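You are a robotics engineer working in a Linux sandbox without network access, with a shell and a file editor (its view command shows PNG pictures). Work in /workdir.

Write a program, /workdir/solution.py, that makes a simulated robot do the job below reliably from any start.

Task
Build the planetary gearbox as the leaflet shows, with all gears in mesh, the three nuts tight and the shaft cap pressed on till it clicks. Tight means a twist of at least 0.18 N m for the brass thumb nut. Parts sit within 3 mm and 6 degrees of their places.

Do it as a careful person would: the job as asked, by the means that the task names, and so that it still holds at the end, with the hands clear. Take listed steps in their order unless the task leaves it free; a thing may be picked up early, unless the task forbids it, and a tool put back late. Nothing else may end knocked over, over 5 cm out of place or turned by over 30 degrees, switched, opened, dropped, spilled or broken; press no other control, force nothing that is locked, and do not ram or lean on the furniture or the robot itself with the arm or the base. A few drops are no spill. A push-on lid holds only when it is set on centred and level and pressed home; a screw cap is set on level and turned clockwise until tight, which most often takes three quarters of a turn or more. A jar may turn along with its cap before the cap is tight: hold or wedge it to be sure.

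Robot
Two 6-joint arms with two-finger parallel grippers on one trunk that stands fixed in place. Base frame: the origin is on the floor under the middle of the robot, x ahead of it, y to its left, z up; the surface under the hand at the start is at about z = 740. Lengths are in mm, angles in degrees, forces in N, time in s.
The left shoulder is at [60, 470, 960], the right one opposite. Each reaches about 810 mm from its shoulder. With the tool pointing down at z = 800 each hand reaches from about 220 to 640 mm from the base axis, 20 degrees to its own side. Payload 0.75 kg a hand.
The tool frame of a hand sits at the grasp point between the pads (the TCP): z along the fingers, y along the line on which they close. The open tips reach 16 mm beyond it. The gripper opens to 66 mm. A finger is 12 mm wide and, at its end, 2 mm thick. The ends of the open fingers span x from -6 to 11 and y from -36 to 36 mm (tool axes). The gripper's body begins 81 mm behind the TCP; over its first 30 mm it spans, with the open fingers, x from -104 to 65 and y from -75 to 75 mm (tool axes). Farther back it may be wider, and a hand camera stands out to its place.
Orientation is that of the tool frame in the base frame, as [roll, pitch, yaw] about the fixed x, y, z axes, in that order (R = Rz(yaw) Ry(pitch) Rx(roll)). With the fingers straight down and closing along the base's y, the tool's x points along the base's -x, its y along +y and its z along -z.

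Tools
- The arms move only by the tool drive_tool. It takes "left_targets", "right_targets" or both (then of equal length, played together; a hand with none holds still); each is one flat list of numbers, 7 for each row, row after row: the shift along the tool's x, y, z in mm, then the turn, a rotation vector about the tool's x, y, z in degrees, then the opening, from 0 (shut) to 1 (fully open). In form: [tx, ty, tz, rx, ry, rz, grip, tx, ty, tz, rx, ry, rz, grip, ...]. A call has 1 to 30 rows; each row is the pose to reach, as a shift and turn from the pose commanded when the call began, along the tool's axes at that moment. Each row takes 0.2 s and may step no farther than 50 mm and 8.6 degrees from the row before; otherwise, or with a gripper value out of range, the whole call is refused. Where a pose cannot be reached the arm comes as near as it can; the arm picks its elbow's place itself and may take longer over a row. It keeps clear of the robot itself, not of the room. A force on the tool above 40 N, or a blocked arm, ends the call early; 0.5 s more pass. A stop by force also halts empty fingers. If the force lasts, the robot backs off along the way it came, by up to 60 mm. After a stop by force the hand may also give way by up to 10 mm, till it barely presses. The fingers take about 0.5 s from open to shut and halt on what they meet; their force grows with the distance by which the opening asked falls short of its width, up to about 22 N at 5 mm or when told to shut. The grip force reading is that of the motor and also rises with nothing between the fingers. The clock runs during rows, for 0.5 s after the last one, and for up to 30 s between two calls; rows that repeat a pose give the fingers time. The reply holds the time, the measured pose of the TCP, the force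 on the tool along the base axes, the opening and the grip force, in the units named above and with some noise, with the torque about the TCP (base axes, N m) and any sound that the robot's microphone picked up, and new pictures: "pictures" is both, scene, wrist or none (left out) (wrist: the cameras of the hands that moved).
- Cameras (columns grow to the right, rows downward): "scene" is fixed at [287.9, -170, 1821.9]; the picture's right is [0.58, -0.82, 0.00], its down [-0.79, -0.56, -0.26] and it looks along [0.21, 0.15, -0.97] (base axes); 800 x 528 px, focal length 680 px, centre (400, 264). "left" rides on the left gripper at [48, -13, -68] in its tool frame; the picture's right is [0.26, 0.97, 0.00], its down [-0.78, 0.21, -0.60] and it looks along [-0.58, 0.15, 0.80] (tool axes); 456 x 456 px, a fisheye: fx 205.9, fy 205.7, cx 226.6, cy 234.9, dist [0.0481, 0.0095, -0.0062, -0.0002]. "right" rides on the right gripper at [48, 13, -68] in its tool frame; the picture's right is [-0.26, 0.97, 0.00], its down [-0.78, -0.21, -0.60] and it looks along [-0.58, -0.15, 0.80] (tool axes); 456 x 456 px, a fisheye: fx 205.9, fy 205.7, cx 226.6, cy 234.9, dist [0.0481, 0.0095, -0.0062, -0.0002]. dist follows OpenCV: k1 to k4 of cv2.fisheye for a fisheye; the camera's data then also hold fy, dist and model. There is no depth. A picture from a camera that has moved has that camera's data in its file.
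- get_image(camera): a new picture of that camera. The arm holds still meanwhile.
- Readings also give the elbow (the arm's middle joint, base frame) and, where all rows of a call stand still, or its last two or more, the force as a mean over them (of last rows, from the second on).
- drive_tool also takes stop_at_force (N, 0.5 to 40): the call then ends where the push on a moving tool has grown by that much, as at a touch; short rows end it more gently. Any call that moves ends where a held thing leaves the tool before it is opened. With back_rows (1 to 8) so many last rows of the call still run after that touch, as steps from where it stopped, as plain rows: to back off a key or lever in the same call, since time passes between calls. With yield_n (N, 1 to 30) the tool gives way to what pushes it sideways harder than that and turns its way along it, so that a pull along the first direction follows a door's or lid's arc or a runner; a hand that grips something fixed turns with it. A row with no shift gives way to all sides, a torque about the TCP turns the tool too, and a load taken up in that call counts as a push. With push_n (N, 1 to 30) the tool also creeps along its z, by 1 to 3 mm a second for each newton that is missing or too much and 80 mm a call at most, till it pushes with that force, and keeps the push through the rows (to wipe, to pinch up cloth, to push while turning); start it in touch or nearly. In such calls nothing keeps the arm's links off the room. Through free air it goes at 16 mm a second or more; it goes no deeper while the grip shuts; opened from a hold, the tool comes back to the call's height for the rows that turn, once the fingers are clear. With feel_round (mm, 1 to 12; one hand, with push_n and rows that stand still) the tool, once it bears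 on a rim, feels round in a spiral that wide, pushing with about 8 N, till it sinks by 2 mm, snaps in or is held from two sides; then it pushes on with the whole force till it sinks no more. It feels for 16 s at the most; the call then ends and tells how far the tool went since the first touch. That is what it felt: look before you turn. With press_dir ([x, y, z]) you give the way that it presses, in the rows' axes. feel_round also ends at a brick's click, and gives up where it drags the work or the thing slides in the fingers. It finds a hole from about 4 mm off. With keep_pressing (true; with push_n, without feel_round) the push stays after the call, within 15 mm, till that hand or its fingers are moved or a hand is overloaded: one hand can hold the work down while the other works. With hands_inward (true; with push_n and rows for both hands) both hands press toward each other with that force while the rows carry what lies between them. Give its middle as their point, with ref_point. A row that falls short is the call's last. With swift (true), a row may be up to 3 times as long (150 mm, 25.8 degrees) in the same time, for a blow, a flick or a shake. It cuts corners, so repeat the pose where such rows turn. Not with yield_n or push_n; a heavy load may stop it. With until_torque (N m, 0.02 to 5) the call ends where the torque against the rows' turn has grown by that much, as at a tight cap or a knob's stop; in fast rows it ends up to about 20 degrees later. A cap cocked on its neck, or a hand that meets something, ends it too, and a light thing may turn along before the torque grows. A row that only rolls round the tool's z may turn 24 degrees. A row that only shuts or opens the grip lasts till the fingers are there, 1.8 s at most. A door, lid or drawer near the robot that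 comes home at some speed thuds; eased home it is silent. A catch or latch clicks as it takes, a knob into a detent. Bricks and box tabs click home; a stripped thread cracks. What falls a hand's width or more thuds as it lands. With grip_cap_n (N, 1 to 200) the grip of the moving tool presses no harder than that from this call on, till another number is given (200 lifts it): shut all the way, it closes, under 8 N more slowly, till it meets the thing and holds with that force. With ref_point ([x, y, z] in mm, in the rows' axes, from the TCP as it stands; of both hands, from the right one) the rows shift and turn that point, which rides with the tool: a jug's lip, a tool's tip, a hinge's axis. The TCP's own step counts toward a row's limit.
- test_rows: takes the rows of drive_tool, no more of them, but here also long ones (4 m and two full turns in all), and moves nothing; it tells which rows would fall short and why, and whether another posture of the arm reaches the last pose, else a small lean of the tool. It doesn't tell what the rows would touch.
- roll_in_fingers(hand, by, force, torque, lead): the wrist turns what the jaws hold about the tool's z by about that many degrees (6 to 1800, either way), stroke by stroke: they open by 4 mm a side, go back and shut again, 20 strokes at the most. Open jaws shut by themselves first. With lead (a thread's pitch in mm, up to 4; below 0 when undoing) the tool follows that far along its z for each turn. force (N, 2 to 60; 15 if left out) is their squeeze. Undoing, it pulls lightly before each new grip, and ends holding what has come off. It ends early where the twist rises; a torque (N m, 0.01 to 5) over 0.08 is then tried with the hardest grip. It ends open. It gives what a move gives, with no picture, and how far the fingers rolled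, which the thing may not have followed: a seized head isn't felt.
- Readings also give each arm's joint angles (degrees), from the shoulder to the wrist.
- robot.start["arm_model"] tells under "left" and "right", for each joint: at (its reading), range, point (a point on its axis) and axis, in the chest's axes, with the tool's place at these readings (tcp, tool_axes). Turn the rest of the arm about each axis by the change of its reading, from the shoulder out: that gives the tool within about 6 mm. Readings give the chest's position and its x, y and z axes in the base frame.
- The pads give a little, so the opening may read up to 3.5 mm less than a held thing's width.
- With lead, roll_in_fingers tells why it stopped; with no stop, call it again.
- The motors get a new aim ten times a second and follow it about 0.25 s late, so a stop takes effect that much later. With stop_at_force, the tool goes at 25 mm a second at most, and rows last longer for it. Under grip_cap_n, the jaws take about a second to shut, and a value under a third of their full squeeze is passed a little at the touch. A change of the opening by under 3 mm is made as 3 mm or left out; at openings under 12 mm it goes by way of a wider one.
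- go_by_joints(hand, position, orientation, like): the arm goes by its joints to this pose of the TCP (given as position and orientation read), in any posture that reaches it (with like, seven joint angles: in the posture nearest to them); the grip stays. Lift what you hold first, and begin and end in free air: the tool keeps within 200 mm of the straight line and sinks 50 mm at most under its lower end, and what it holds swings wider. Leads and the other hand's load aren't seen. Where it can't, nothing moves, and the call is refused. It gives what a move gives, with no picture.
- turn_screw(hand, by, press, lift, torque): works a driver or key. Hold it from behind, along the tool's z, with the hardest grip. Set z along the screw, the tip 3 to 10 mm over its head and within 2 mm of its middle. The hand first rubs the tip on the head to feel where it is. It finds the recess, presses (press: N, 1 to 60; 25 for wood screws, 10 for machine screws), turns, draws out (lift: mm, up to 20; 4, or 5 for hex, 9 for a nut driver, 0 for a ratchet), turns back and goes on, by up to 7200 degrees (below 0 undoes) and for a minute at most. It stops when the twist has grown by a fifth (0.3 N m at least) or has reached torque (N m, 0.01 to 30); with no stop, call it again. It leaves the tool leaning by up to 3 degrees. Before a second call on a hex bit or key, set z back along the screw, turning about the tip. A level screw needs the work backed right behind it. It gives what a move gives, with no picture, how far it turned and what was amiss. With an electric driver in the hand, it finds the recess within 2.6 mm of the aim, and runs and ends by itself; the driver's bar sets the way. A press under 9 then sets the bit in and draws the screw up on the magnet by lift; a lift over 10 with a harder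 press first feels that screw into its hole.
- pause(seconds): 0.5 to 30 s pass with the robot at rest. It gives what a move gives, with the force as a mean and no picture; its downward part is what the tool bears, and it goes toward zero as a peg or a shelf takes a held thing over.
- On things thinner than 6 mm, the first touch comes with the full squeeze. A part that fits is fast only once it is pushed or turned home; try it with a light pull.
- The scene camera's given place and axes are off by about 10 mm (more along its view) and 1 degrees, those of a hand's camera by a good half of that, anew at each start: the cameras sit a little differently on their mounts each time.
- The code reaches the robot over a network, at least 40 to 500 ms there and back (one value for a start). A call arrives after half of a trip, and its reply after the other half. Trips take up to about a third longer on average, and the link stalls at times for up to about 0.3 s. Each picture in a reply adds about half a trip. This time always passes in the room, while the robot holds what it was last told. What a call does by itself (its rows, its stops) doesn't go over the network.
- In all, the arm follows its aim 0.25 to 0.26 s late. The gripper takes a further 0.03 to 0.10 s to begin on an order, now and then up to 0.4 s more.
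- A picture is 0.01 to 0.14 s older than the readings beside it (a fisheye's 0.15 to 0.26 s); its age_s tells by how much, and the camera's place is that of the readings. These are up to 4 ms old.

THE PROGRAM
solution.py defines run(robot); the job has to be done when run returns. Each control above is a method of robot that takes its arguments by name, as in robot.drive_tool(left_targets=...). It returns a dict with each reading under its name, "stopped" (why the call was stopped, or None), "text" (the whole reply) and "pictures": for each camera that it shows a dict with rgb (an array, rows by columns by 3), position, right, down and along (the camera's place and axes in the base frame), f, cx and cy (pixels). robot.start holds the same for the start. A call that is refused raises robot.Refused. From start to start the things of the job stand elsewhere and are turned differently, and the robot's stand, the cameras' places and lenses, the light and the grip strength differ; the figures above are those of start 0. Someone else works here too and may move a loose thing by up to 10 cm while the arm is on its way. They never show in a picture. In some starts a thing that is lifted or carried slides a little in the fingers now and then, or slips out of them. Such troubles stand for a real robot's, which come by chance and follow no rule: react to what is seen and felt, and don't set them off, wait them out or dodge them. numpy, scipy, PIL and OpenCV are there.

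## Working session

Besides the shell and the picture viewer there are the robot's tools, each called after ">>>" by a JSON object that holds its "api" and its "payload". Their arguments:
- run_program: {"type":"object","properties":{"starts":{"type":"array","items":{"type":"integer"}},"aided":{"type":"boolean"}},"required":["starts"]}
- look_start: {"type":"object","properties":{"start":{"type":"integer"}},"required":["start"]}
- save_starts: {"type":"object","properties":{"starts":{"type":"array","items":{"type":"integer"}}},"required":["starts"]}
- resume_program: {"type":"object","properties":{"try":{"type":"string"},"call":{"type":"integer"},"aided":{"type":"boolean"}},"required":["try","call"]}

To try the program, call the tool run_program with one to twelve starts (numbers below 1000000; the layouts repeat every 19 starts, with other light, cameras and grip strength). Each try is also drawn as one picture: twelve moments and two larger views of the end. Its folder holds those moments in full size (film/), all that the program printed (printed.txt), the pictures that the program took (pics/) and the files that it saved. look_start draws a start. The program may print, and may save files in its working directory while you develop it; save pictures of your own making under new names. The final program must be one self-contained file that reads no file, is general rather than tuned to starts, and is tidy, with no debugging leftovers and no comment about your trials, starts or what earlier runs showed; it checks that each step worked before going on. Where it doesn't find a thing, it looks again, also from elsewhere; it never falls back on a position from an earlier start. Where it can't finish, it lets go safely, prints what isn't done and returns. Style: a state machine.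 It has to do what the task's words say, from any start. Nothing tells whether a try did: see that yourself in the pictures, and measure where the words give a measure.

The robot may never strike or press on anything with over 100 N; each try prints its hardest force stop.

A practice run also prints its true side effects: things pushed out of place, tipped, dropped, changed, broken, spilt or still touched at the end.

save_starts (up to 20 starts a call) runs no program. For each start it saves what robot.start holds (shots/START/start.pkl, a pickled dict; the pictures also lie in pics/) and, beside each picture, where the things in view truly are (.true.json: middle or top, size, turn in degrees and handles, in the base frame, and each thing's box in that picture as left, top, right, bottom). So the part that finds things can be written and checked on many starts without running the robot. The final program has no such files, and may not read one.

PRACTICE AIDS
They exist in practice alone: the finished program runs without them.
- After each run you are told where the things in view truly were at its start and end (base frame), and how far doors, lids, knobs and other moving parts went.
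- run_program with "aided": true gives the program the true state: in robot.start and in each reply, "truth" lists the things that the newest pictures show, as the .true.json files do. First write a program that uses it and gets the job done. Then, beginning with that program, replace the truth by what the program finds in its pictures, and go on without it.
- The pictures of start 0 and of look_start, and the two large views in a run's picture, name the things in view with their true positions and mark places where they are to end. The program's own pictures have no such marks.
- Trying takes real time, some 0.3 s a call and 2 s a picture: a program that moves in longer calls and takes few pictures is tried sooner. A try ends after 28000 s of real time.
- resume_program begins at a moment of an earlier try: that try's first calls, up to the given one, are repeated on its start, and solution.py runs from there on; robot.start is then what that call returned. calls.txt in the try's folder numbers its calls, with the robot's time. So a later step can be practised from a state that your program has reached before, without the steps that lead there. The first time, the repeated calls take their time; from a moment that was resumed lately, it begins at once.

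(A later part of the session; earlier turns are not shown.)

```bash
cd /workdir && cat src/z_run.py
```

```text
# --------------------------------------------------------------------------------------
# The state machine. Each state does one step, checks it and returns the next state.
# --------------------------------------------------------------------------------------
SETBACKS_PER_SEAT = 14
SLIDES = (0, 0, 0), (-4, 0, 0), (4, 0, 0), (0, 0, -5), (0, 0, -10)


class Job:
    def __init__(self, robot):
        self.robot, self.work = robot, Work()
        self.hands = [Hand(robot, "left"), Hand(robot, "right")]
        self.hands[0].partner, self.hands[1].partner = self.hands[::-1]
        self.step, self.setbacks, self.tries = 0, 0, collections.Counter()
        self.part = self.carry = self.hand = None
        self.calibrated, self.twists, self.doubts = False, Twists(), []

    @property
    def seat(self):
        return SEATS[self.step]

    @property
    def first_turn(self):
        return FIRST_TURN * (self.seat.kind is NUT)

    @property
    def load(self):
        return apply(self.carry.held, self.part.kind.outline) if self.holding() else NO_LOAD

    def run(self, state):
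        while state:
            note('==', state.__name__, self.step, self.hand and self.hand.side, 't', self.hands[0].reply['t'])  # dev
            dev_hook(self, state)  # dev
            try:
                state = state()
            except (Trouble, self.robot.Refused) as trouble:
                state = self.setback(trouble, self.recover)

    def setback(self, reason, state):
        """Count something that went wrong; go on with this state unless it has been too much."""
        print(f"{self.seat.kind.name}: {reason}")
        note('!!', reason)  # dev
        self.setbacks += 1
        return state if self.setbacks <= SETBACKS_PER_SEAT else self.give_up if self.setbacks <= SETBACKS_PER_SEAT + 3 else self.report

    # ----- helpers

    def count(self, what):
        """How often this has happened at the present seat, this time included."""
        self.tries[what] += 1
        return self.tries[what]

    def nearest_hand(self, place):
        return min(self.hands, key=lambda hand: length(place - hand.shoulder[:3, 3]))

    def use(self, hand):
        """Make this the working hand, with the other one out of its way."""
        self.hand = hand
        self.park(hand.partner)

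    def park(self, hand):
        if length(hand.tool[:3, 3] - hand.park_pose()[:3, 3]) > 40:
            hand.travel(hand.park_pose(), self.work.drums())

    def plan(self, part, relay=True):
        work, goals = self.work, self.work.goals(self.seat)
        if part.kind is FALLEN:
            goals = np.vstack([goals @ inverse(top) for top in DOWEL_TOPS.values()])
        for drums in (np.vstack([work.drums(part), work.pegs, work.edges]), work.drums(part)):
            carry = plan_carry(self.hands, part, goals, drums, self.first_turn, work.rests(part, self.hands) if relay else ())
            if carry and carry.cost < NO_WAY_COST:
                break
        return carry

    def views(self, place, side):
        """Three close pictures of a place with open fingers, the last from straight above."""
        hand = self.hand
        hand.opening = FULL_GAP
        tool = hand.view_pose(place, place[2] + 36, -20.0 * side * hand.sign)
        ahead = ahead_of(tool)
        return [hand.peek(hand.within_reach(shifted(tool, shift)), self.work.drums())
                for shift in (22 * UP - 55 * ahead, 10 * UP - 20 * ahead + 40 * side * np.cross(UP, ahead), ORIGIN)]

    def see_loose(self, shot):
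        """Refit the part that the open fingers are above."""
        part = self.part
        fit = fit_shape([shot], part.kind.shape, part.frame, (0.01, 0.01, 2, 2, 2, 0.3), others=self.work.solids(part))
        shot.marks.append((part.kind.shape, fit.frame))  # dev
        note('  near', twist_between(part.frame, fit.frame)[2:], fit.share, fit.count, 'tool', apply(inverse(part.frame), apply(shot.tool, CORNER)) - apply(self.carry.hold.tool, CORNER))  # dev
        if fit.share < 0.35:
            raise Trouble("it is not between the fingers")
        part.frame = fit.frame

    def see_held(self, shot):
        """Refit where the part sits in the fingers; return whether it was seen there."""
        kind, carry, tool = self.part.kind, self.carry, shot.tool
        frame, pivot = tool @ carry.held, pose(carry.hold.point, about_z(carry.hold.azimuth))
        tilt = min(4.0, (kind.radius / 14) ** 2)
        spread = min(tilt, 1.5), 1.3 * tilt, 4, 3, 0.3, 3
        fit = fit_shape([shot], kind.shape, frame, spread, expected=tool @ carry.taken, pivot=pivot)
        if fit.share < 0.7:
            starts = [start for angle in ((0, -9, 9) if kind.radius > 15 else (0,)) for slide in SLIDES
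                      for start in tooth_phases(kind, frame @ pivot @ pose(slide, about_y(angle)) @ inverse(pivot))]
            slid = best_of(fit_shape([shot], kind.shape, start, spread, (6, 4, 2.5, 1.5, 1.5), pivot=pivot) for start in starts)
            if slid.count > 1.15 * fit.count + 5 and slid.share > 0.4:
                fit, carry.taken = slid, inverse(tool) @ slid.frame
        if fit.share > 0.4:
            carry.held = inverse(tool) @ fit.frame
        self.part.frame = tool @ carry.held
        shot.marks.append((kind.shape, fit.frame))  # dev
        note('  in hand', twist_between(np.eye(4), self.carry.hold.tool @ self.carry.held), fit.share, fit.count)  # dev
        return fit.share > 0.4

    def holding(self):
        return self.carry is not None and self.carry.hand.opening == 0 and -6 < self.carry.hand.gap - self.carry.hold.width < 3.5

    def let_go(self):
        hand = self.hand
        self.part.frame = hand.tool @ self.carry.held
        hand.grip(self.carry.hold.width + LEAVING_ROOM)
        self.carry, self.part.failed_grips = None, []
        hand.move(raised(hand.tool, 10), hand.lifted(hand.tool, 25), pace=10)

    # ----- states

    def calibrate(self):
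        for hand in self.hands:
            hand.face_ahead()
            hand.move(hand.park_pose(), pace=45)
        for hand in self.hands:
            calibrate(hand, self.setbacks)
            hand.move(raised(hand.tool, 60), hand.park_pose(), pace=45)
        left, right = (hand.from_robot((500, 0, 750)) for hand in self.hands)
        if length((left - right)[:2]) > 45:
            raise Trouble("the two cameras place the base differently")
        self.calibrated = True
        return self.survey

    def survey(self):
        """Look over the whole worktop and list the loose parts."""
        shots, work = [], self.work
        if self.count("survey") % 2 == 0:
            work.decoys = NO_DRUMS
        for hand in self.hands:
            self.use(hand)
            hand.opening = FULL_GAP
            for x, y in SURVEY_SPOTS:
                place = work.base[:3, 3] + about_z(yaw_of(hand.shoulder)) @ (x, hand.sign * y, 0) + 12 * self.setbacks * toward(110.0 * self.setbacks)
                shots.append(hand.peek(hand.view_pose(place, 125), work.drums()))
        work.take_stock(shots)
        return self.choose

    def choose(self):
        """Pick the loose part that is handiest for the next seat."""
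        parts = self.work.loose(self.seat.kind)
        if not parts:
            return self.setback("none is in sight", self.survey)
        carries = [self.plan(part, relay=False) for part in parts]
        self.part = parts[np.argmin([(carry.cost if carry else NO_WAY_COST) + length(part.place) / 100 for part, carry in zip(parts, carries)])]
        return self.locate

    def locate(self):
        """Measure the part from close by, with the hand that is to take it."""
        part, work = self.part, self.work
        carry = self.plan(part)
        hand = carry.hand if carry else self.nearest_hand(part.place)
        self.use(hand)
        shots = self.views(part.place, np.sign(hand.joints_for(part.frame @ carry.hold.tool)[5]) if carry else hand.side_of_wrist)
        found = work.look_for(part, shots, 130)
        if not found:
            return self.setback("it is not where it was", self.search)
        score, seen = max(found, key=lambda pair: pair[0] - length((pair[1].place - part.middle)[:2]) / 250)
        rough = seen.frame
        note('  sighted', seen.kind.name, score, rough[:3, 3])  # dev
        if length((seen.place - part.middle)[:2]) > 22 or seen.kind is not part.kind:
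            if score < 0.3:
                return self.setback("it is not where it was", self.search)
            part.kind, part.frame = seen.kind, rough
            return self.setback("it has been moved", self.locate)
        fit = measure(part.kind, shots, shifted(rough, max(0, part.place[2] - rough[2, 3] - 8) * UP), work.solids(part))
        for shot in shots:  # dev
            shot.marks.append((part.kind.shape, fit.frame))  # dev
        note('  measured', fit.frame[:3, 3], 'lean', lean_of(fit.frame), 'yaw', yaw_of(fit.frame), fit.share, fit.count)  # dev
        if fit.share < 0.45:
            if fit.share < 0.38 or self.count("unclear") % 2 == 0:
                work.decoys = np.vstack([work.decoys, (*rough[:3, 3], 10.0)])
            return self.setback("its edges do not show clearly", self.search)
        part.frame = fit.frame
        self.carry = self.plan(part)
        if self.carry is None:
            return self.setback("neither hand can take it", self.search)
        return self.locate if self.carry.hand is not hand and self.count("other hand") % 2 else self.take

    def search(self):
        """Look round the place where the part was last known, from higher up."""
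        part, work = self.part, self.work
        self.use(self.nearest_hand(part.place))
        hand = self.hand
        hand.opening, self.carry = FULL_GAP, None
        shots = [hand.peek(hand.view_pose(part.place + 70 * toward(hand.bearing_to(part.place) + angle + 25 * self.setbacks), 140), work.drums(part))
                 for angle in (180, 70, -70)]
        found = work.look_for(part, shots, 220)
        note('  search', *['%.2f@%d,%d' % (score, *seen.place[:2]) + seen.kind.name[0] for score, seen in found[:3]])  # dev
        searches, spares = self.count("search"), work.spares[part.sort]
        if spares and spares[0][0] > max([score for score, _ in found], default=0) and not part.carried:
            found = [spares.pop(0)]
        if found and found[0][0] > 0.22 and searches % 3:
            part.kind, part.frame = found[0][1].kind, found[0][1].frame
            return self.locate
        return self.check if self.tries["at seat"] and searches % 2 else self.survey

    def take(self):
        part, carry, work = self.part, self.carry, self.work
        self.use(carry.hand)
        hand, kind = self.hand, part.kind
        note('  carry', hand.side, carry.cost, 'relay' * carry.relay, carry.goal[:3, 3].round(), 'lean', carry.hold.lean, 'width', carry.hold.width,  # dev
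             hand.joints_for(part.frame @ carry.hold.tool).round(), hand.joints_for(carry.goal @ carry.hold.tool).round())  # dev
        hand.opening = min(FULL_GAP, carry.hold.width + TAKING_ROOM)
        part.failed_grips.append((part.frame @ carry.hold.tool)[:3, 1])
        top = part.drums[:, 2].max() - apply(part.frame @ carry.hold.tool, CORNER)[2]
        self.see_loose(hand.travel(raised(part.frame @ carry.hold.tool, np.clip(top, 9, 40) + 16), work.drums(), look=True))
        for attempt in range(2):
            if attempt:
                hand.move(raised(hand.tool, 10), raised(hand.tool, 25), pace=12)
            self.see_loose(hand.move(raised(part.frame @ carry.hold.tool, 11), pace=12, look=True))
            above = hand.settle(CORNER, apply(part.frame @ carry.hold.tool, CORNER), 2.5 * (kind is FALLEN))
            note('  beside', above)  # dev
            if abs(above) < 1.8:
                break
        if above > 3:
            raise Trouble("the fingers do not get down beside it")
        hand.grip(0)
        carry.held = carry.taken = inverse(hand.tool) @ part.frame
        if kind is FALLEN:
            carry.held = carry.taken = carry.held @ pose(axes=about_z(wrap(carry.hold.azimuth, 90)))
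        carry.held[1, 3] -= apply(carry.held, carry.hold.point)[1]
        note('  gripped', above, hand.gap)  # dev
        if not self.holding():
            raise Trouble("the fingers have not got it")
        if kind is FALLEN and not carry.relay:
            carry.stand_up(part)
        self.tries["at seat"], carry.source, part.carried = 0, part.frame, True
        hand.heard = hand.partner.heard = ""
        hand.move(raised(hand.tool, 8), hand.lifted(hand.tool, 25), pace=8)
        self.see_held(hand.move(hand.lifted(hand.tool, 15), look=True))
        if not self.holding():
            raise Trouble("it has slipped out of the fingers")
        return self.lay_down if carry.relay else self.hover

    def lay_down(self):
        """Stand the part on a bare patch, to take it again with another hold or the other hand."""
        hand, carry, part = self.hand, self.carry, self.part
        self.see_held(hand.travel(raised(carry.goal @ inverse(carry.held), 30), self.work.drums(part), self.load, look=True))
        tool = carry.goal @ inverse(carry.held)
        hand.move(raised(tool, 12), pace=12)
        foot = apply(carry.held, -part.kind.depth / 2 * UP)
        above = hand.settle(foot, apply(tool, foot), BOARD - TABLE + 5)
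        note('  laid', above)  # dev
        self.let_go()
        return self.locate if self.count("laid down") < 3 else self.setback("it had to be laid down once more", self.locate)

    def put_aside(self):
        """Find a place for a part that sits badly in the fingers."""
        hand, carry, drums = self.hand, self.carry, self.work.drums(self.part)
        ways = [way_to_leave(hand, inverse(carry.held), carry.hold.width, frames, drums, hand.side_of_wrist)
                for frames in self.work.rests(self.part, self.hands)]
        carry.goal = min([way for way in ways if way[1] is not None], key=lambda way: way[0], default=(0, carry.source))[1]
        carry.relay = True
        return self.lay_down

    def hover(self):
        """Bring the part over its seat, and measure both."""
        hand, carry, part, seat, work = self.hand, self.carry, self.part, self.seat, self.work
        goal = way_to_leave(hand, inverse(carry.held), carry.hold.width, work.goals(seat), work.drums(part), hand.side_of_wrist, self.first_turn)[1]
        if goal is None:
            return self.setback("it cannot be seated as it is held", self.put_aside)
        carry.goal = goal
        tool = self.over_seat(seat.rim + 22)
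        shot = hand.peek(shifted(tool, -min(28, part.kind.radius + 12) * ahead_of(tool)), work.drums(part), self.load)
        self.see_held(shot)
        least = 0.38 if self.tries["base found"] else 0.53
        if not work.anchor(shot, least=least):
            return self.setback("the base is not where it was", self.find_base)
        work.follow([shot])
        if not np.isfinite(hand.strain(self.over_seat(seat.rim))):
            return self.setback("it has shifted in the fingers", self.hover)
        high = max(seat.rim + 18, (hand.tool @ carry.held)[2, 3] - work.seat_frames(seat)[1][2, 3])
        hand.move(*(self.over_seat(rise) for rise in (high, (high + seat.rim + 18) / 2, seat.rim + 18)), pace=12)
        shot = hand.move(self.over_seat(seat.rim + 7), pace=10, look=True)
        self.see_held(shot)
        work.anchor(shot, least=least, reaches=(6, 4, 2.5, 1.5, 1.5))
        return self.insert

    def over_seat(self, rise):
        """The tool's pose that holds the part so high over its seat, turned about as planned."""
        mouth = self.work.seat_frames(self.seat)[0]
        angle = yaw_of(self.carry.goal) - yaw_of(mouth)
        return raised(spun(mouth, angle - wrap(angle, self.seat.period or 0.5)), rise) @ inverse(self.carry.held)

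    def find_base(self):
        """Look at the base from high up, in case it has been shifted or turned."""
        hand, work = self.hand, self.work
        self.use(hand)
        place = work.base[:3, 3] + 60 * toward(hand.bearing_to(ORIGIN) + 180 + 25 * np.sin(2.0 * self.setbacks))
        shot = hand.peek(hand.view_pose(place, 170), work.drums(self.part), self.load)
        if self.holding():
            self.see_held(shot)
        if not work.find_again(shot):
            return self.setback("the base is not in sight", self.find_base)
        if self.holding():
            self.count("base found")
            return self.hover
        return self.choose if self.part is None else self.tighten if self.part.seat and self.part.kind is NUT else self.check

    def insert(self):
        hand, carry, part, seat, work = self.hand, self.carry, self.part, self.seat, self.work
        mouth, bottom = (apply(frame, -part.kind.depth * UP) for frame in work.seat_frames(seat))
        pecks = self.count("peck")
        aside = 0.7 * (pecks > 2) * toward(110.0 * pecks)
        foot = apply(carry.held, -part.kind.depth * UP)
        off = apply(hand.tool, foot) - mouth
        if length(off[:2]) > 7 or off[2] < seat.rim:
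            return self.setback("it is not above its seat", self.hover)
        rise = feel_in(hand, foot, mouth + aside, bottom, seat)
        if not self.holding():
            raise Trouble("it has slipped out of the fingers")
        if rise > seat.entered:
            hand.relax()
            hand.move(raised(hand.tool, 8), pace=8)
            if part.kind is CRANK and pecks > 1 and rise < 13:
                work.turn_sun(1)
            return self.hover if pecks % 4 else self.setback("it does not go in", self.put_aside)
        if self.first_turn:
            axis = pose(apply(hand.tool, foot))
            hand.sweep([spun(axis, -angle) @ inverse(axis) @ hand.tool for angle in np.linspace(0, self.first_turn, 7)], 0.0)
        self.count("at seat")
        self.let_go()
        return self.check

    def check(self):
        """See that the part which was let go sits where it should."""
        part, seat, work, kind = self.part, self.seat, self.work, self.seat.kind
        yaw = yaw_of(part.frame)
        shots = self.views(work.seat_frames(seat)[1][:3, 3], self.hand.side_of_wrist)
        if not work.align(shots, part):
            return self.setback("the base is not where it was", self.find_base)
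        mouth, rest = work.seat_frames(seat)  # dev
        mouth = work.seat_frames(seat)[0]
        starts = [start for rise in np.arange(0, seat.rim + 3, 5.0) for start in tooth_phases(kind, pose(mouth[:3, 3] + rise * UP, about_z(yaw)))]
        fit = best_fit(shots, kind, starts, work.solids(part), min(3.0, (kind.radius / 14) ** 2), (5, 3, 2, 1.5, 1.5))
        if fit.share < 0.65 or not work.sits_right(seat, fit.frame):
            perched = measure(kind, shots, pose(mouth[:3, 3] + (seat.rim / 2 + 2) * UP, about_z(yaw)), work.solids(part))
            fit = perched if perched.count > 1.15 * fit.count + 5 else fit
        off = apply(inverse(rest), fit.frame[:3, 3])  # dev
        for shot in shots:  # dev
            shot.marks.append((kind.shape, fit.frame, work.solids(part)))  # dev
        note('  result', off, 'lean', lean_of(fit.frame), 'yaw', yaw_of(fit.frame), fit.share, fit.count)  # dev
        if fit.share < 0.4:
            return self.setback("it is not in its seat", self.search)
        part.kind, part.frame = kind, fit.frame
        if not work.sits_right(seat, fit.frame):
            self.carry = self.plan(part)
            return self.setback("it does not sit right", self.take if self.carry else self.locate)
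        part.seat, part.frame = seat, pose(fit.frame[:3, 3], work.base[:3, :3] @ about_z(yaw_of(fit.frame) - yaw_of(work.base)))
        work.follow(shots)
        if kind is COVER:
            work.turn_sun(hex_turn(shots[-1], raised(work.seated(SUN)[0].frame, 30.5)))
        return self.tighten if kind is NUT else self.press_cap if kind is CAP else self.advance

    def advance(self):
        onward = self.find_base if self.seat.kind is NUT else self.choose
        self.step, self.setbacks, self.tries = self.step + 1, 0, collections.Counter()
        self.part, self.twists = None, Twists()
        return onward if self.step < len(SEATS) else self.finish

    def tighten(self):
        """One hand presses on the rim of the base while the other runs the nut down and tightens it."""
        part, work = self.part, self.work
        cost, hand, swing, hold = self.plan_tightening()
        note('  strokes', hand.side, cost, swing[0], swing[1] - swing[2], hand.joints_for(nut_tool(part.place, swing[1], swing[0])).round(),  # dev
             'holder', apply(hold, CORNER).round(), hand.partner.joints_for(hold).round())  # dev
        self.use(hand)
        hand.opening = STROKE_GAP + 2
        strokes = Strokes(hand, part.place.copy(), *swing)
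        self.see_nut(hand.peek(raised(strokes.start, 25), work.drums()), strokes)
        touch(hand.partner, hold, work.drums())
        hand.partner.press(CORNER, 12.0)
        self.see_nut(hand.move(raised(strokes.start, 12), pace=12, look=True), strokes)
        hand.settle(CORNER, apply(strokes.start, CORNER))
        if not strokes.rehearse():
            raise Trouble("the hand does not swing evenly about it")
        down = self.run_down(strokes) < 2
        for each in self.hands:
            each.relax()
            each.move(raised(each.tool, 10), each.lifted(each.tool, 30), pace=12)
        note('  tightened', down, self.twists.tight, np.array(self.twists.slow))  # dev
        if not (down and self.twists.enough) and self.count("not tight") < 3:
            return self.find_base
        if not (down and self.twists.tight):
            fault = f"was not felt to reach {NUT_TORQUE} N m" if down else "has not run down"
            self.doubts.append(f"nut {len(work.seated(NUT))} {fault}")
        return self.advance

    def plan_tightening(self):
        """(cost, the hand that turns the nut, its swing, the pose in which the other hand holds the base down)"""
        part, work, plans = self.part, self.work, []
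        rim = [apply(work.base, 76 * toward(angle)) for angle in np.arange(0.0, 360.0, 10.0) if abs(wrap(angle, 120)) < 35]
        for hand in self.hands:
            cost, *swing = plan_strokes(hand, np.r_[part.place[:2], NUT_SEATED], work.drums(part))
            if np.isfinite(cost):
                swept = np.vstack([gripper_hull(tool, STROKE_GAP) for tool in Strokes(hand, part.place, *swing).tools()])
                hold_cost, hold = plan_touch(hand.partner, rim, work.drums()[1:], swept)
                plans.append((cost + hold_cost / 2, hand, swing, hold))
        best = min(plans, key=lambda plan: plan[0], default=(np.inf,))
        if not np.isfinite(best[0]):
            raise Trouble("the hands cannot both get at the base")
        return best

    def see_nut(self, shot, strokes):
        """Refit the nut on its stud; return how high above its seat it is."""
        shifts = ORIGIN, *4 * toward(np.arange(0.0, 360.0, 60.0)), *8 * toward(np.arange(0.0, 360.0, 30.0))
        fit = best_of(fit_shape([shot], NUT.shape, pose(strokes.seen + shift), (0.01, 0.01, 0.01, 3, 3, 1.5), (7, 4, 2.5, 1.5))
                      for shift in shifts)
        shot.marks.append((NUT.shape, fit.frame))  # dev
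        note('  nut', fit.frame[:3, 3], fit.share, fit.count)  # dev
        if fit.share < 0.4:
            raise Trouble("it is not seen on its stud")
        strokes.seen = fit.frame[:3, 3]
        self.part.frame = raised(self.part.frame, strokes.seen[2] - self.part.place[2])
        return strokes.seen[2] - NUT_SEATED

    def run_down(self, strokes):
        """Turn the nut, slowly once it stalls, till it is tight; return how high above its seat it is."""
        rise, twists = strokes.seen[2] - NUT_SEATED, self.twists
        for count in range(int((max(rise, 0) + 2.5) / THREAD_PITCH * 360 / (strokes.first - strokes.last)) + Twists.MOST):
            slow = twists.stalled and rise < 2.5
            twist, shot = strokes.turn(slow, look=count % (2 if slow else 4) == 1)
            twists.add(twist, slow)
            if shot:
                rise = self.see_nut(shot, strokes)
            if twists.enough:
                break
        return rise

    def press_cap(self):
        """Press on the cap with shut fingers, harder and harder, till it clicks."""
        part, work = self.part, self.work
        if not self.clicked():
            plans = [(*plan_touch(hand, [part.place], work.drums(part)), hand) for hand in self.hands]
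            _, tool, hand = min(plans, key=lambda plan: plan[0] + 2 * (plan[2] is not self.hand))
            self.use(hand)
            touch(hand, tool, work.drums())
            for force in range(6, 27, 4):
                hand.press(CORNER, force)
                note('  pressed', force, hand.lift, hand.heard)  # dev
                if self.clicked():
                    break
            hand.relax()
            hand.move(hand.lifted(hand.tool, 25), pace=12)
        if self.clicked():
            return self.advance
        part.seat = None
        return self.setback("it has not clicked", self.check)

    def clicked(self):
        return any(sound in hand.heard for hand in self.hands for sound in ("snap", "click"))

    def recover(self):
        """After a stop: lift both hands clear, and go on from what they hold."""
        holding, below = self.holding(), self.hand and self.hand.tool[:2, 3]
        for hand in self.hands:
            if hand.tool[2, 3] < 120 or not self.calibrated:
                if hand is self.hand and not holding:
                    hand.grip(max(hand.opening, hand.gap + LEAVING_ROOM))
                hand.move(raised(hand.tool, 8), hand.lifted(hand.tool, 35), pace=12)
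        if not self.calibrated:
            return self.calibrate
        if holding:
            self.see_held(self.hand.grip(0, look=True))
            return self.put_aside if self.carry.relay else self.hover
        if self.part is None:
            return self.survey
        if self.part.seat:
            return self.find_base
        dropped, self.carry = self.carry and self.carry.source is not None, None
        if dropped:
            self.part.frame = pose(np.r_[below, BOARD + self.part.kind.depth])
        return self.check if self.tries["at seat"] else self.search if dropped else self.locate

    def give_up(self):
        """Lay down what is held, and take the hands away."""
        if self.holding():
            self.put_aside()()
        return self.finish

    def finish(self):
        for hand in self.hands:
            self.park(hand)
        return self.report

    def report(self):
        for seat in SEATS[self.step:]:
            print(f"Not done: the {seat.kind.name} at {np.round(seat.place[:2]).tolist()} on the base")
        for doubt in self.doubts:
            print("Unsure:", doubt)
        if self.step == len(SEATS):
            print("The gearbox is built.")


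def run(robot):
    job = Job(robot)
    job.run(job.calibrate)
```

```bash
cd /workdir && cat src/g_work.py && cat src/f_survey.py
```

```text
# --------------------------------------------------------------------------------------
# Calibration: each arm learns its true geometry from its own fingers and from the base
# --------------------------------------------------------------------------------------
CALIBRATION_VIEWS = ((40, 130, 20, 40), (150, 110, 15, 50), (30, 110, 55, 45), (110, 190, 60, 20), (60, 95, 15, 30), (0, 80, 25, 42))


def calibrate(hand, attempt):
    """Tie the hand to the frame of the base as it stands; raise Trouble if that fails."""
    hand.shoulder, hand.offsets, hand.mount, hand.sightings = hand.given_shoulder, np.zeros(6), hand.given_mount, []
    shots = []
    for gap in (66, 33, 10):
        hand.opening = gap
        spot = np.array([470, hand.sign * (60 + 2.5 * gap), 0]) + 70 * min(attempt, 1) * toward(140.0 * attempt)
        shots.append(hand.move(hand.view_pose(spot, 960), pace=45, look=True))
    hand.fingers = fit_mount(shots, hand.given_mount)
    hand.mount, hand.opening = hand.fingers.frame, FULL_GAP
    found = [(fit, shot) for shot in shots for fit in [find_base(hand.locate(shot), DISC_LEVEL)] if fit]
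    note(hand.side, 'mount', twist_between(hand.given_mount, hand.mount), hand.fingers.share, [(f.count, round(f.share, 2)) for f, _ in found])  # dev
    if not found or hand.fingers.share < 0.4:
        raise Trouble(f"the {hand.side} camera does not see the base and its own fingers")
    fit, shot = max(found, key=lambda pair: pair[0].count)
    to_work = inverse(pose(np.r_[fit.frame[:2, 3], DISC_LEVEL], about_z(yaw_of(fit.frame))))
    hand.shoulder, fit.frame = to_work @ hand.shoulder, to_work @ fit.frame
    miss = hand.learn(hand.locate(shot), fit)
    for back, height, swing, lean in CALIBRATION_VIEWS:
        place = -back * toward(hand.bearing_to(ORIGIN) - hand.sign * swing)
        shot = hand.move(hand.view_pose(place, height, swing, lean), pace=45, look=True)
        fit = fit_shape([shot], BASE_SHAPE, np.eye(4), (3, 3, 3, 15, 15, 15), (14, 10, 7, 4, 2.5, 1.5, 1.5))
        if fit.share < 0.6:
            shot = hand.shot()
            fit = find_base(shot, 0.0)
        if fit:
            miss = hand.learn(shot, fit)
            note('   ', twist_between(np.eye(4), fit.frame), fit.share, fit.count, miss)  # dev
        if miss > 6:
            break
    note('offsets', hand.offsets, 'shoulder', twist_between(np.eye(4), hand.shoulder))  # dev
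    if miss > 6 or len(hand.sightings) < 6:
        raise Trouble(f"the {hand.side} camera's views of the base do not agree")


# --------------------------------------------------------------------------------------
# What is known of the worktop: the base, the parts and the free places
# --------------------------------------------------------------------------------------
SURVEY_SPOTS = ((-40, 60), (-170, 60), (-170, 230), (-150, 400), (-30, 420), (-40, 240), (80, 400), (80, 230), (70, 70))


class Work:
    def __init__(self):
        self.base, self.parts = np.eye(4), []
        self.middle = self.bare = None
        self.pegs = self.edges = self.decoys = NO_DRUMS
        self.spares = {}

    @property
    def grid(self):
        return level_grid(self.middle, 540, SEARCH_STEP)

    def drums(self, but=None):
        return np.vstack([placed_bulk(BASE_SHAPE, self.base)] + [part.drums for part in self.parts if part is not but])

    def solids(self, but=None):
        return placed_solids(BASE_SHAPE, self.base) + [solid for part in self.parts if part is not but
                                                       for solid in placed_solids(part.kind.shape, part.frame)]

    def seated(self, kind):
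        return [part for part in self.parts if part.kind is kind and part.seat]

    def loose(self, kind):
        return [part for part in self.parts if part.sort is kind and not part.seat]

    def floor_under(self, places):
        """These places, brought down to the base's disc, the board or the table."""
        off_board = (abs(places - self.edges[:, :3].mean(0)) > np.ptp(self.edges[:, :3], axis=0) / 2 + 15)[..., :2].any(-1)
        on_disc = np.linalg.norm((places - self.base[:3, 3])[..., :2], axis=-1) < DISC_RADIUS
        return places * (1, 1, 0) + np.where(on_disc, 0.0, np.where(off_board, TABLE, BOARD))[..., None] * UP

    def with_fallen(self, found, shots, grid, but=None):
        """The dowels that were found standing, together with those that lie on this search grid."""
        fallen = sight_fallen(shots, self.floor_under(grid), np.vstack([self.drums(but)[1:], self.decoys]))
        found = [pair for pair in found if all(length((pair[1].place - part.place)[:2]) > 25 for _, part in fallen)]
        return sorted(found + fallen, key=lambda pair: -pair[0])

    def take_stock(self, shots):
        """Find all parts that are not yet seated, the pegs beside them and the bare patches."""
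        self.parts, self.middle = [part for part in self.parts if part.seat], np.r_[self.base[:2, 3], BOARD]
        rough, self.edges = mosaic(shots, self.grid, roughness, 1.0), board_edges(shots, self.grid)
        for kind in LOOKS:
            missing = sum(seat.kind is kind for seat in SEATS) - len(self.seated(kind))
            if missing:
                known = np.vstack([self.drums(), self.decoys])
                found = sight(kind, shots, self.middle, 540, known, known)
                if kind is DOWEL and DOWEL in self.spares:
                    found = self.with_fallen(found, shots, self.grid)
                self.parts += [part for _, part in found[:missing]]
                self.spares[kind] = found[missing:]
                note(kind.name, *['%.2f@%d,%d' % (score, *part.place[:2]) for score, part in found[:missing + 1]])  # dev
        self.bare = rough < max(0.66, 1.6 * np.median(rough[rough < 0.9]))
        room = room_on(self.grid, self.drums())
        pegs = self.grid[::2, ::2][((ndimage.distance_transform_edt(~self.bare) * SEARCH_STEP > 6.5) & (room > 7) & (room < 45))[::2, ::2]]
        self.pegs = np.c_[pegs[:, :2], np.tile((2.0, 2.0), (len(pegs), 1))]

    def look_for(self, part, shots, reach):
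        """(score, part) for what looks like a part round its last place and, once it has been carried, on the base."""
        kind, known, middle = part.sort, np.vstack([self.drums(part), self.decoys]), self.base[:3, 3]
        found = sight(kind, shots, np.r_[part.middle[:2], BOARD], reach, known, known)
        if part.carried and length((part.middle - middle)[:2]) < reach:
            alike = [other.drums for other in self.parts if other is not part and other.kind in (kind, LOOKS_LIKE.get(kind))]
            alike += [placed_bulk(Shape().bulge(POSTS, 8), self.base)] * (kind is DOWEL)
            for floor in {0.0, *(other.seat.top for other in self.seated(PLANET) + self.seated(COVER))}:
                found += [(score, seen) for score, seen in sight(kind, shots, middle + floor * UP, 90, known, np.vstack([self.decoys, *alike]))
                          if length((seen.place - middle)[:2]) < DISC_RADIUS + 6]
        if kind is DOWEL:
            found = self.with_fallen(found, shots, level_grid(part.middle, reach, SEARCH_STEP), part)
        return sorted(found, key=lambda pair: -pair[0])

    def rests(self, part, hands):
        """Poses in which the part can be laid down on a bare patch, those that suit both arms first."""
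        grid = self.grid
        room = np.float32(np.minimum(ndimage.distance_transform_edt(self.bare) * SEARCH_STEP + 3, room_on(grid, np.vstack([self.drums(part), self.edges]))))
        spots, spot_room = self.floor_under(grid[::5, ::5].reshape(-1, 3)), room[::5, ::5].ravel()
        reach = np.max([np.linalg.norm(spots - hand.shoulder[:3, 3], axis=1) for hand in hands], 0)
        merit = np.minimum(spot_room, 45) - np.maximum(reach, 640) / 3 - np.linalg.norm(spots - self.base[:3, 3], axis=1) / 8
        merit[(spot_room < min(part.kind.radius, 20) + 8) | (reach > 900)] = -np.inf
        for _ in range(18):
            if np.isfinite(merit.max()):
                spot = spots[merit.argmax()]
                merit[np.linalg.norm(spots - spot, axis=1) < 45] = -np.inf
                for frames in resting_poses(part, spot):
                    drums = Part(part.kind, frames[0]).drums
                    if (sample(room, (drums[:, :2] - grid[0, 0, :2]) / SEARCH_STEP) > drums[:, 3] + 6).all():
                        yield frames

    def seat_frames(self, seat):
        """Where a part meets its seat as things stand now, and where it comes to rest; both at the height of rest."""
        rest = self.base @ pose(seat.place + seat.top * UP)
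        pins = [part for part in self.parts if part.seat and part.kind in (DOWEL, SUN) and length(part.seat.place - seat.place) < 1]
        if seat.kind is PLANET:
            sun = self.seated(SUN)[0]
            rest = pose(rest[:3, 3], about_z(2 * heading(pins[0].place - sun.place) - yaw_of(sun.frame) + 190))
        elif seat.kind is RING:
            sides = np.array([heading(planet.place - rest[:3, 3]) for planet in self.seated(PLANET)])
            phases = sides + (wrap(np.array([yaw_of(planet.frame) for planet in self.seated(PLANET)]) - sides, 20) + 10) / 3
            rest = pose(rest[:3, 3], about_z(np.angle(np.exp(54j * np.radians(phases)).sum(), deg=True) / 54))
        elif seat.kind is COVER:
            rest = spun(rest, 60)
        elif seat.kind is CRANK:
            rest = pose(rest[:3, 3], pins[0].frame[:3, :3])
        on_pin = pins and seat.kind not in (RING, COVER)
        return pose(np.r_[pins[0].place[:2], rest[2, 3]], rest[:3, :3]) if on_pin else rest, rest

    def sits_right(self, seat, frame):
        """Whether a part in this pose is seated; a nut has yet to be run down, and the cap to be pressed on.

        The lean of a small part is hard to see, and counts little where its middle is right down on the seat.
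        """
        kind, off = seat.kind, apply(inverse(self.seat_frames(seat)[1]), frame[:3, 3])
        low, high = (-7.5, 5.0) if kind is NUT else (-5.0, 4.0) if kind is CAP else (-3.3, 2.6)
        lean = 7 if kind is CRANK else 5 if kind.radius > 15 else 9 if length(off) > 1.8 else 20
        return length(off[:2]) < 3.3 and low < off[2] < high and lean_of(frame) < lean and (kind is not CRANK or self.off_arm(frame) < 40)

    def turn_sun(self, teeth):
        """Turn the sun's frame on by whole teeth. Its x is taken to point at a flat of the hexagon."""
        sun = self.seated(SUN)[0]
        sun.frame = spun(sun.frame, teeth * SUN.period)

    def goals(self, seat):
        """All poses in which a part may be let go at its seat."""
        frames = turned_goals(raised(self.seat_frames(seat)[1], seat.free + 2 * (seat.kind in (BEARING, PLANET))), seat.period)
        return frames[[self.off_arm(frame) < 33 for frame in frames]] if seat.kind is CRANK else frames

    def off_arm(self, frame):
        """The angle from a frame's x to the nearest arm of the cover. The crank droops unless it lies over one."""
        return abs(wrap(yaw_of(frame) - yaw_of(self.base) - 60, 120))

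    def move_base(self, frame):
        for part in self.parts:
            if part.seat:
                part.frame = frame @ inverse(self.base) @ part.frame
        self.base = frame

    def fit_base(self, shot, but=None, reaches=(10, 7, 4, 2.5, 1.5, 1.5)):
        covers = [cover for cover in self.seated(COVER) if cover is not but]
        shape = base_shape(True, range(len(self.seated(DOWEL)), 3), not self.seated(SUN), not self.seated(RING), not covers)
        for cover in covers:
            shape.join(COVER.shape, inverse(self.base) @ cover.frame)
        level = pose(np.r_[self.base[:2, 3], 0], about_z(yaw_of(self.base)))
        fit = fit_shape([shot], shape, self.base, (0.2, 0.2, 1, 3, 3, 0.4), reaches, self.solids(), expected=level)
        shot.marks[:] = [m for m in shot.marks if len(m[0].points) != len(shape.points)] + [(shape, fit.frame, self.solids())]  # dev
        return fit

    def anchor(self, shot, but=None, least=0.53, **options):
        """Refit the base, with all that sits on it, to a picture; return whether so much of it was seen."""
        fit = self.fit_base(shot, but, **options)
        note('  base', twist_between(np.eye(4), fit.frame), fit.share, fit.count)  # dev
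        seen = fit.share > least and fit.count > 40
        if seen:
            self.move_base(fit.frame)
        return seen

    def align(self, shots, but):
        """Anchor the base to each picture in turn, and make their cameras agree on it; return whether it was seen."""
        seen = []
        for shot in shots:
            before = self.base
            if self.anchor(shot, but):
                for earlier in seen:
                    earlier.locate(self.base @ inverse(before) @ earlier.camera, earlier.mount)
                seen.append(shot)
        return bool(seen)

    def find_again(self, shot):
        """Like anchor, for a base that may have been shifted and turned."""
        before, fits, unmoved = self.base, [], self.fit_base(shot)
        for place in (before[:3, 3], find_disc(shot, 0.0)):
            for angle in np.arange(-42, 43, 6.0) if place is not None else ():
                self.move_base(pose(np.r_[place[:2], 0], about_z(yaw_of(before) + angle)))
                fits.append(self.fit_base(shot))
        self.move_base((best_of(fits) if best_of(fits).count > 1.1 * unmoved.count + 5 else unmoved).frame)
        if self.anchor(shot):
            return True
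        self.move_base(before)
        return False

    def follow(self, shots):
        """Refit the seated dowels and gears, which lean and turn a little in their seats."""
        for part in self.parts:
            if part.seat and part.kind in ((SUN,) if self.seated(COVER) else (DOWEL, SUN, PLANET)):
                others = self.solids(part)
                fit = best_of(fit_shape(shots, part.kind.shape, frame, (0.01, 0.01, 4, 1.5, 1.5, 0.01), others=others)
                              for frame in tooth_phases(part.kind, part.frame))
                note('  seated', part.kind.name, twist_between(part.frame, fit.frame)[2:5], fit.share, fit.count)  # dev
                if fit.share > 0.4 and fit.count > 15:
                    slip = yaw_of(part.frame) - yaw_of(fit.frame)
                    part.frame = spun(fit.frame, slip - wrap(slip, part.kind.period or 1))
                shots[-1].marks.append((part.kind.shape, part.frame, others))  # dev


# --------------------------------------------------------------------------------------
# Finding loose parts by their colours, and measuring them by their edges
# --------------------------------------------------------------------------------------
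class Look:
    """The inner and outer radius of a part's top face, and the run of tints that it takes on, with their spread."""

    def __init__(self, inner, outer, spread, *tints):
        self.inner, self.outer, self.spread = inner, outer, spread
        self.tints = np.float32(np.vstack([np.linspace(first, second, 5) for first, second in zip(tints, tints[1:])]))

    def likeness(self, tints):
        flat = tints.reshape(-1, 3).T
        apart = ((self.tints ** 2).sum(1)[:, None] - 2 * self.tints @ flat).min(0) + (flat ** 2).sum(0)
        return np.exp(-apart / self.spread ** 2).reshape(tints.shape[:-1])


LOOKS = {COVER: Look(9, 17, 0.13, (-0.11, 0.24, 0.01), (-0.11, 0.25, 0.14)),
         RING: Look(54, 63, 0.3, (0.65, 0.2, -0.2), (1.1, 0.2, -0.27)),
         CRANK: Look(7, 13, 0.35, (-0.8, -0.42, 0.06), (-1.5, -0.52, -0.05)),
         SUN: Look(8, 17, 0.22, (0.05, -0.78, 0.03), (0.07, -1.25, 0.0)),
         PLANET: Look(6, 17, 0.3, (-0.6, 0.24, 0.06), (-1.35, 0.25, 0.0)),
         BEARING: Look(5.5, 10, 0.16, (-0.2, 0.47, -0.03), (-0.37, 0.72, -0.15)),
         CAP: Look(0, 8.0, 0.12, (0.27, -0.03, 0.02), (0.48, -0.55, -0.07), (0.48, -0.3, -0.2), (0.36, -0.2, -0.06)),
         NUT: Look(4.5, 12, 0.13, (0.1, -0.55, -0.08), (0.0, -0.35, 0.07), (-0.12, -0.12, 0.16), (-0.13, 0.22, 0.19)),
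         DOWEL: Look(0, 3.5, 0.11, (-0.09, 0.21, -0.08), (-0.11, 0.26, 0.14))}
LOOKS_LIKE = {NUT: SUN, CAP: RING, DOWEL: BEARING}
WORKTOP = Look(0, 0, 0.17, (0.0, 0.0, -0.25), (0.0, 0.0, 0.0), (0.07, -0.05, 0.08), (0.0, 0.03, 0.12))
SEARCH_STEP = 2.0


def mean_in(image, inner, outer):
    """At each point of a search grid, the mean between two radii."""
    apart = np.linalg.norm(level_grid(ORIGIN, SEARCH_STEP * np.ceil(outer / SEARCH_STEP), SEARCH_STEP), axis=-1)
    kernel = np.float32((apart >= inner) & (apart <= outer))
    return cv2.filter2D(image, -1, kernel / kernel.sum(), borderType=cv2.BORDER_CONSTANT)


def room_on(grid, drums):
    """How far each point of a search grid is from the nearest drum."""
    clear = np.ones(grid.shape[:2], np.uint8)
    for x, y, _, radius in drums:
        middle = np.round(((x, y) - grid[0, 0, :2]) / SEARCH_STEP)
        cv2.circle(clear, (int(middle[0]), int(middle[1])), round(radius / SEARCH_STEP), 0, -1)
    return SEARCH_STEP * np.minimum(cv2.distanceTransform(clear, cv2.DIST_L2, 5), 200)


def views_of(grid, shots):
    """For each picture that shows some of a level grid: the picture, that window of the grid, its pixels and their weights."""
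    for shot in shots:
        window = tuple(slice(*np.searchsorted(line, (middle - 300, middle + 300)))
                       for line, middle in ((grid[:, 0, 1], shot.eye[1]), (grid[0, :, 0], shot.eye[0])))
        if grid[window].size:
            pixels = shot.pixels(grid[window])
            nearness = np.exp(-(np.linalg.norm(grid[window] - shot.eye, axis=-1) / 240) ** 3)
            yield shot, window, pixels, np.float32(nearness * (sample(shot.free, pixels) > 3))


def sight(kind, shots, middle, reach, known, taken):
    """(score, part) for what looks like this kind of part on the floor round the middle, the best first.

    It should have bare worktop or known drums around it, and lie clear of the taken drums.
    """
    look = LOOKS[kind]
    grid = level_grid(middle + kind.depth * UP, reach, SEARCH_STEP)
    total, weights = np.zeros(grid.shape[:2]), np.full(grid.shape[:2], 0.08)
    room, unknown = room_on(grid, taken), room_on(grid, known) > 0
    for shot, window, pixels, nearness in views_of(grid, shots):
        seen, tints = np.float32(nearness > 0), sample(shot.tint, pixels)
        likeness = look.likeness(tints)
        strange = np.maximum(1.5 * likeness, (1 - WORKTOP.likeness(tints)) * unknown[window])
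        face, face_seen = (mean_in(image, look.inner, look.outer) for image in (likeness * seen, seen))
        around, around_seen = (mean_in(image, look.outer + 7, look.outer + 13) for image in (strange * seen, seen))
        score = face / (face_seen + 0.05) * np.clip(1 - around / (around_seen + 0.05), 0, 1)
        weight = face_seen ** 3 * cv2.dilate(nearness, np.ones((5, 5)))
        total[window] += weight * (score + cv2.dilate(score, np.ones((5, 5)))) / 2
        weights[window] += weight
    score = cv2.GaussianBlur(total / weights, (0, 0), 1.0)
    if kind is not RING:
        score *= (room > min(look.outer, 6)) * np.clip(room / (look.outer + 12), 0.6, 1)
    found = []
    while len(found) < 8 and score.max() > 0.12:
        place = grid[np.unravel_index(score.argmax(), score.shape)]
        share, frame = rough_frame(kind, shots, place)
        found.append((score.max() * share, Part(kind, frame)))
        score[np.linalg.norm(grid - place, axis=-1) < 2 * look.outer + 6] = 0
    return sorted(found, key=lambda pair: -pair[0])


def rough_frame(kind, shots, place):
    """A level frame at the place, turned so that the part's arms lie on its colour, and the share of them that does."""
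    if kind.period < 60:
        return 1.0, pose(place)
    bulk = np.array(kind.shape.bulk)
    arms = bulk[(bulk[:, 2] == 0) & bulk[:, :2].any(1), :3]
    frames = [pose(place, about_z(angle)) for angle in np.arange(0.0, kind.period, 3.0)]
    points = np.array([apply(frame, arms) for frame in frames])
    weights = np.array([shot.sees(points) / length(shot.eye - place) ** 4 for shot in shots]) + 1e-16
    likeness = [LOOKS[kind].likeness(sample(shot.tint, shot.pixels(points))) for shot in shots]
    shares = ndimage.gaussian_filter1d(np.average(likeness, 0, weights).mean(1), 2.0, mode="wrap")
    return shares.max(), frames[shares.argmax()]


def mosaic(shots, grid, values, unseen):
    """At each point of a search grid, the mean of values(picture, pixels) over the pictures that show it."""
    total, weights = np.full(grid.shape[:2], 0.05 * unseen), np.full(grid.shape[:2], 0.05)
    for shot, window, pixels, nearness in views_of(grid, shots):
        weight = cv2.erode(nearness, np.ones((5, 5))) ** 2
        total[window] += weight * values(shot, pixels)
        weights[window] += weight
    return total / weights


def sight_fallen(shots, floor, taken):
    """Like sight, for a dowel that lies on this search grid: a short bar, bluer or brighter than all that is round it."""
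    grid, angles = floor + 5 * UP, np.arange(0.0, 180.0, 10.0)
    image = np.float32(mosaic(shots, grid, lambda shot, pixels: np.minimum(sample(shot.tint, pixels), 0.27) @ (0, 1, 1), 0.0))
    steel = mosaic(shots, grid, lambda shot, pixels: LOOKS[DOWEL].likeness(sample(shot.tint, pixels)), 0.0)
    offsets, scores = level_grid(ORIGIN, 24, SEARCH_STEP), []

    def mean(area):
        return cv2.filter2D(image, -1, np.float32(area) / area.sum(), borderType=cv2.BORDER_REPLICATE)
    for angle in angles:
        along, aside = offsets @ toward(angle), offsets @ toward(angle + 90)
        halves = [mean((abs(along - 8 * side) < 5) & (abs(aside) < 2.5)) for side in (-1, 1)]
        beside = [mean((abs(along) < 12) & (abs(aside - 8 * side) < 2)) for side in (-1, 1)]
        beyond = [mean((abs(along - 20 * side) < 2.5) & (abs(aside) < 4)) for side in (-1, 1)]
        scores.append(np.min(halves, 0) - np.max(beside + beyond, 0))
    score = np.max(scores, 0) / 0.2 * mean_in(steel, 0, 3) * (room_on(grid, taken) > 3)
    found = []
    while len(found) < 3 and score.max() > 0.3:
        cell = np.unravel_index(score.argmax(), score.shape)
        frame = pose(floor[cell] + FALLEN.depth * UP, about_z(angles[np.argmax(scores, 0)[cell]]))
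        found.append((score.max(), Part(FALLEN, frame)))
        score[np.linalg.norm(grid - grid[cell], axis=-1) < 25] = 0
    return found


def roughness(shot, pixels):
    """How much a picture shows at these pixels of a search grid besides bare worktop."""
    soft = cv2.GaussianBlur(shot.tint, (0, 0), 0.9) * np.float32((2.0, 2.0, 3.3))
    lines = np.linalg.norm(soft - cv2.GaussianBlur(soft, (0, 0), 2.2), axis=-1) / 0.035
    return mean_in(np.clip(np.maximum(sample(lines, pixels), 2 - 3 * WORKTOP.likeness(sample(shot.tint, pixels))), 0, 2), 0, 5)


def board_edges(shots, grid):
    """Drums along the inside of the board's edges: the first long lines round the base where the tint changes."""
    redness = mosaic(shots, grid, lambda shot, pixels: sample(shot.tint, pixels) @ (1.0, -0.3, 0.0), 0.0)
    middle, ends = len(grid) // 2, []
    for image, reach in ((redness, 150), (redness.T, 60)):
        steps = abs(ndimage.gaussian_filter1d(image[middle - reach:middle + reach], 1.2, axis=1, order=1))
        steps = np.quantile(steps, 0.2, axis=0)
        for side in (-1, 1):
            outward = steps[middle::side]
            ends.append(side * (SEARCH_STEP * np.argmax(outward > 0.45 * outward.max()) - 12))
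    corners = grid[middle, middle] + [(ends[i], ends[j], 0) for i, j in ((0, 2), (1, 2), (1, 3), (0, 3), (0, 2))]
    middles = np.vstack([np.linspace(first, second, int(length(second - first) / 10) + 2) for first, second in zip(corners, corners[1:])])
    return np.c_[middles, np.full(len(middles), 15.0)]


def hex_turn(shot, top):
    """By how many teeth the flats of the sun's hexagon are turned from the x of its top's frame, in a picture from above."""
    flats = np.arange(0.0, 360.0, 60.0) + np.array([[0.0], [20.0], [40.0]])
    outline = toward(flats) + np.linspace(-0.5, 0.5, 7)[:, None, None, None] * toward(flats + 90)
    shifts = level_grid(ORIGIN, 2.1, 0.3).reshape(-1, 1, 1, 1, 3)
    inside, outside = (sample(shot.plane("yellow"), shot.pixels(apply(top, shifts + radius * outline))) for radius in (5.3, 6.5))
    return (inside - outside).mean((1, 3)).max(0).argmax()


RESTING_TILTS = {SUN: (26,), PLANET: (16,), RING: (7,), BEARING: (18,), NUT: (18, 36), CAP: (28, 90)}


def best_fit(shots, kind, starts, others, tilt=5.0, reaches=(6, 4, 3, 2, 1.5)):
    """The fit from these starting poses that matches the most edges."""
    spread = (0.01, 0.01, 5, 4, 4, 4) if kind is DOWEL else (tilt, tilt, 5, 4, 4, 4)
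    return best_of(fit_shape(shots, kind.shape, frame, spread, reaches, others) for frame in starts)


def tooth_phases(kind, frame):
    return [spun(frame, angle) for angle in (np.arange(3) * kind.period / 3 if 0 < kind.period < 60 else [0.0])]


def measure(kind, shots, rough, others):
    """A loose part's pose from close views, the last of them from above, however it is tilted."""
    if kind is FALLEN:
        return fit_shape(shots, kind.shape, rough, (0.01, 0.01, 5, 4, 4, 0.4), (6, 4, 3, 2, 1.5), others)
    ray = (shots[-1].eye - rough[:3, 3]) / (shots[-1].eye - rough[:3, 3])[2]
    fit = best_fit(shots, kind, [frame for rise in (-7, 0, 6) for frame in tooth_phases(kind, shifted(rough, rise * ray))], others)
    if fit.share < 0.8 and kind in RESTING_TILTS:
        starts = [frame for tilt in RESTING_TILTS[kind] for axis in toward(np.arange(0.0, 360.0, 60 if tilt < 30 else 30))
                  for rise in (-6, 1) for frame in tooth_phases(kind, pose(
                      rough[:3, 3] + (rise - kind.depth / 3) * ray, turn(tilt * axis) @ rough[:3, :3]) @ pose(kind.depth / 3 * UP))]
        fit = best_of((fit, best_fit(shots, kind, starts, others)))
    if fit.share < 0.65:
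        starts = [frame for shift in 3 * toward(np.arange(0.0, 360.0, 45.0)) for frame in tooth_phases(kind, shifted(fit.frame, shift))]
        fit = best_of((fit, best_fit(shots, kind, starts, others)))
    fit = best_fit(shots, kind, tooth_phases(kind, fit.frame), others, reaches=(3, 2, 1.5))
    level = fit_shape(shots, kind.shape, levelled(fit.frame), (0.01, 0.01, 5, 4, 4, 4), (3, 2, 1.5), others)
    return level if lean_of(fit.frame) < 140 / kind.radius and level.count > 0.8 * fit.count else fit
```

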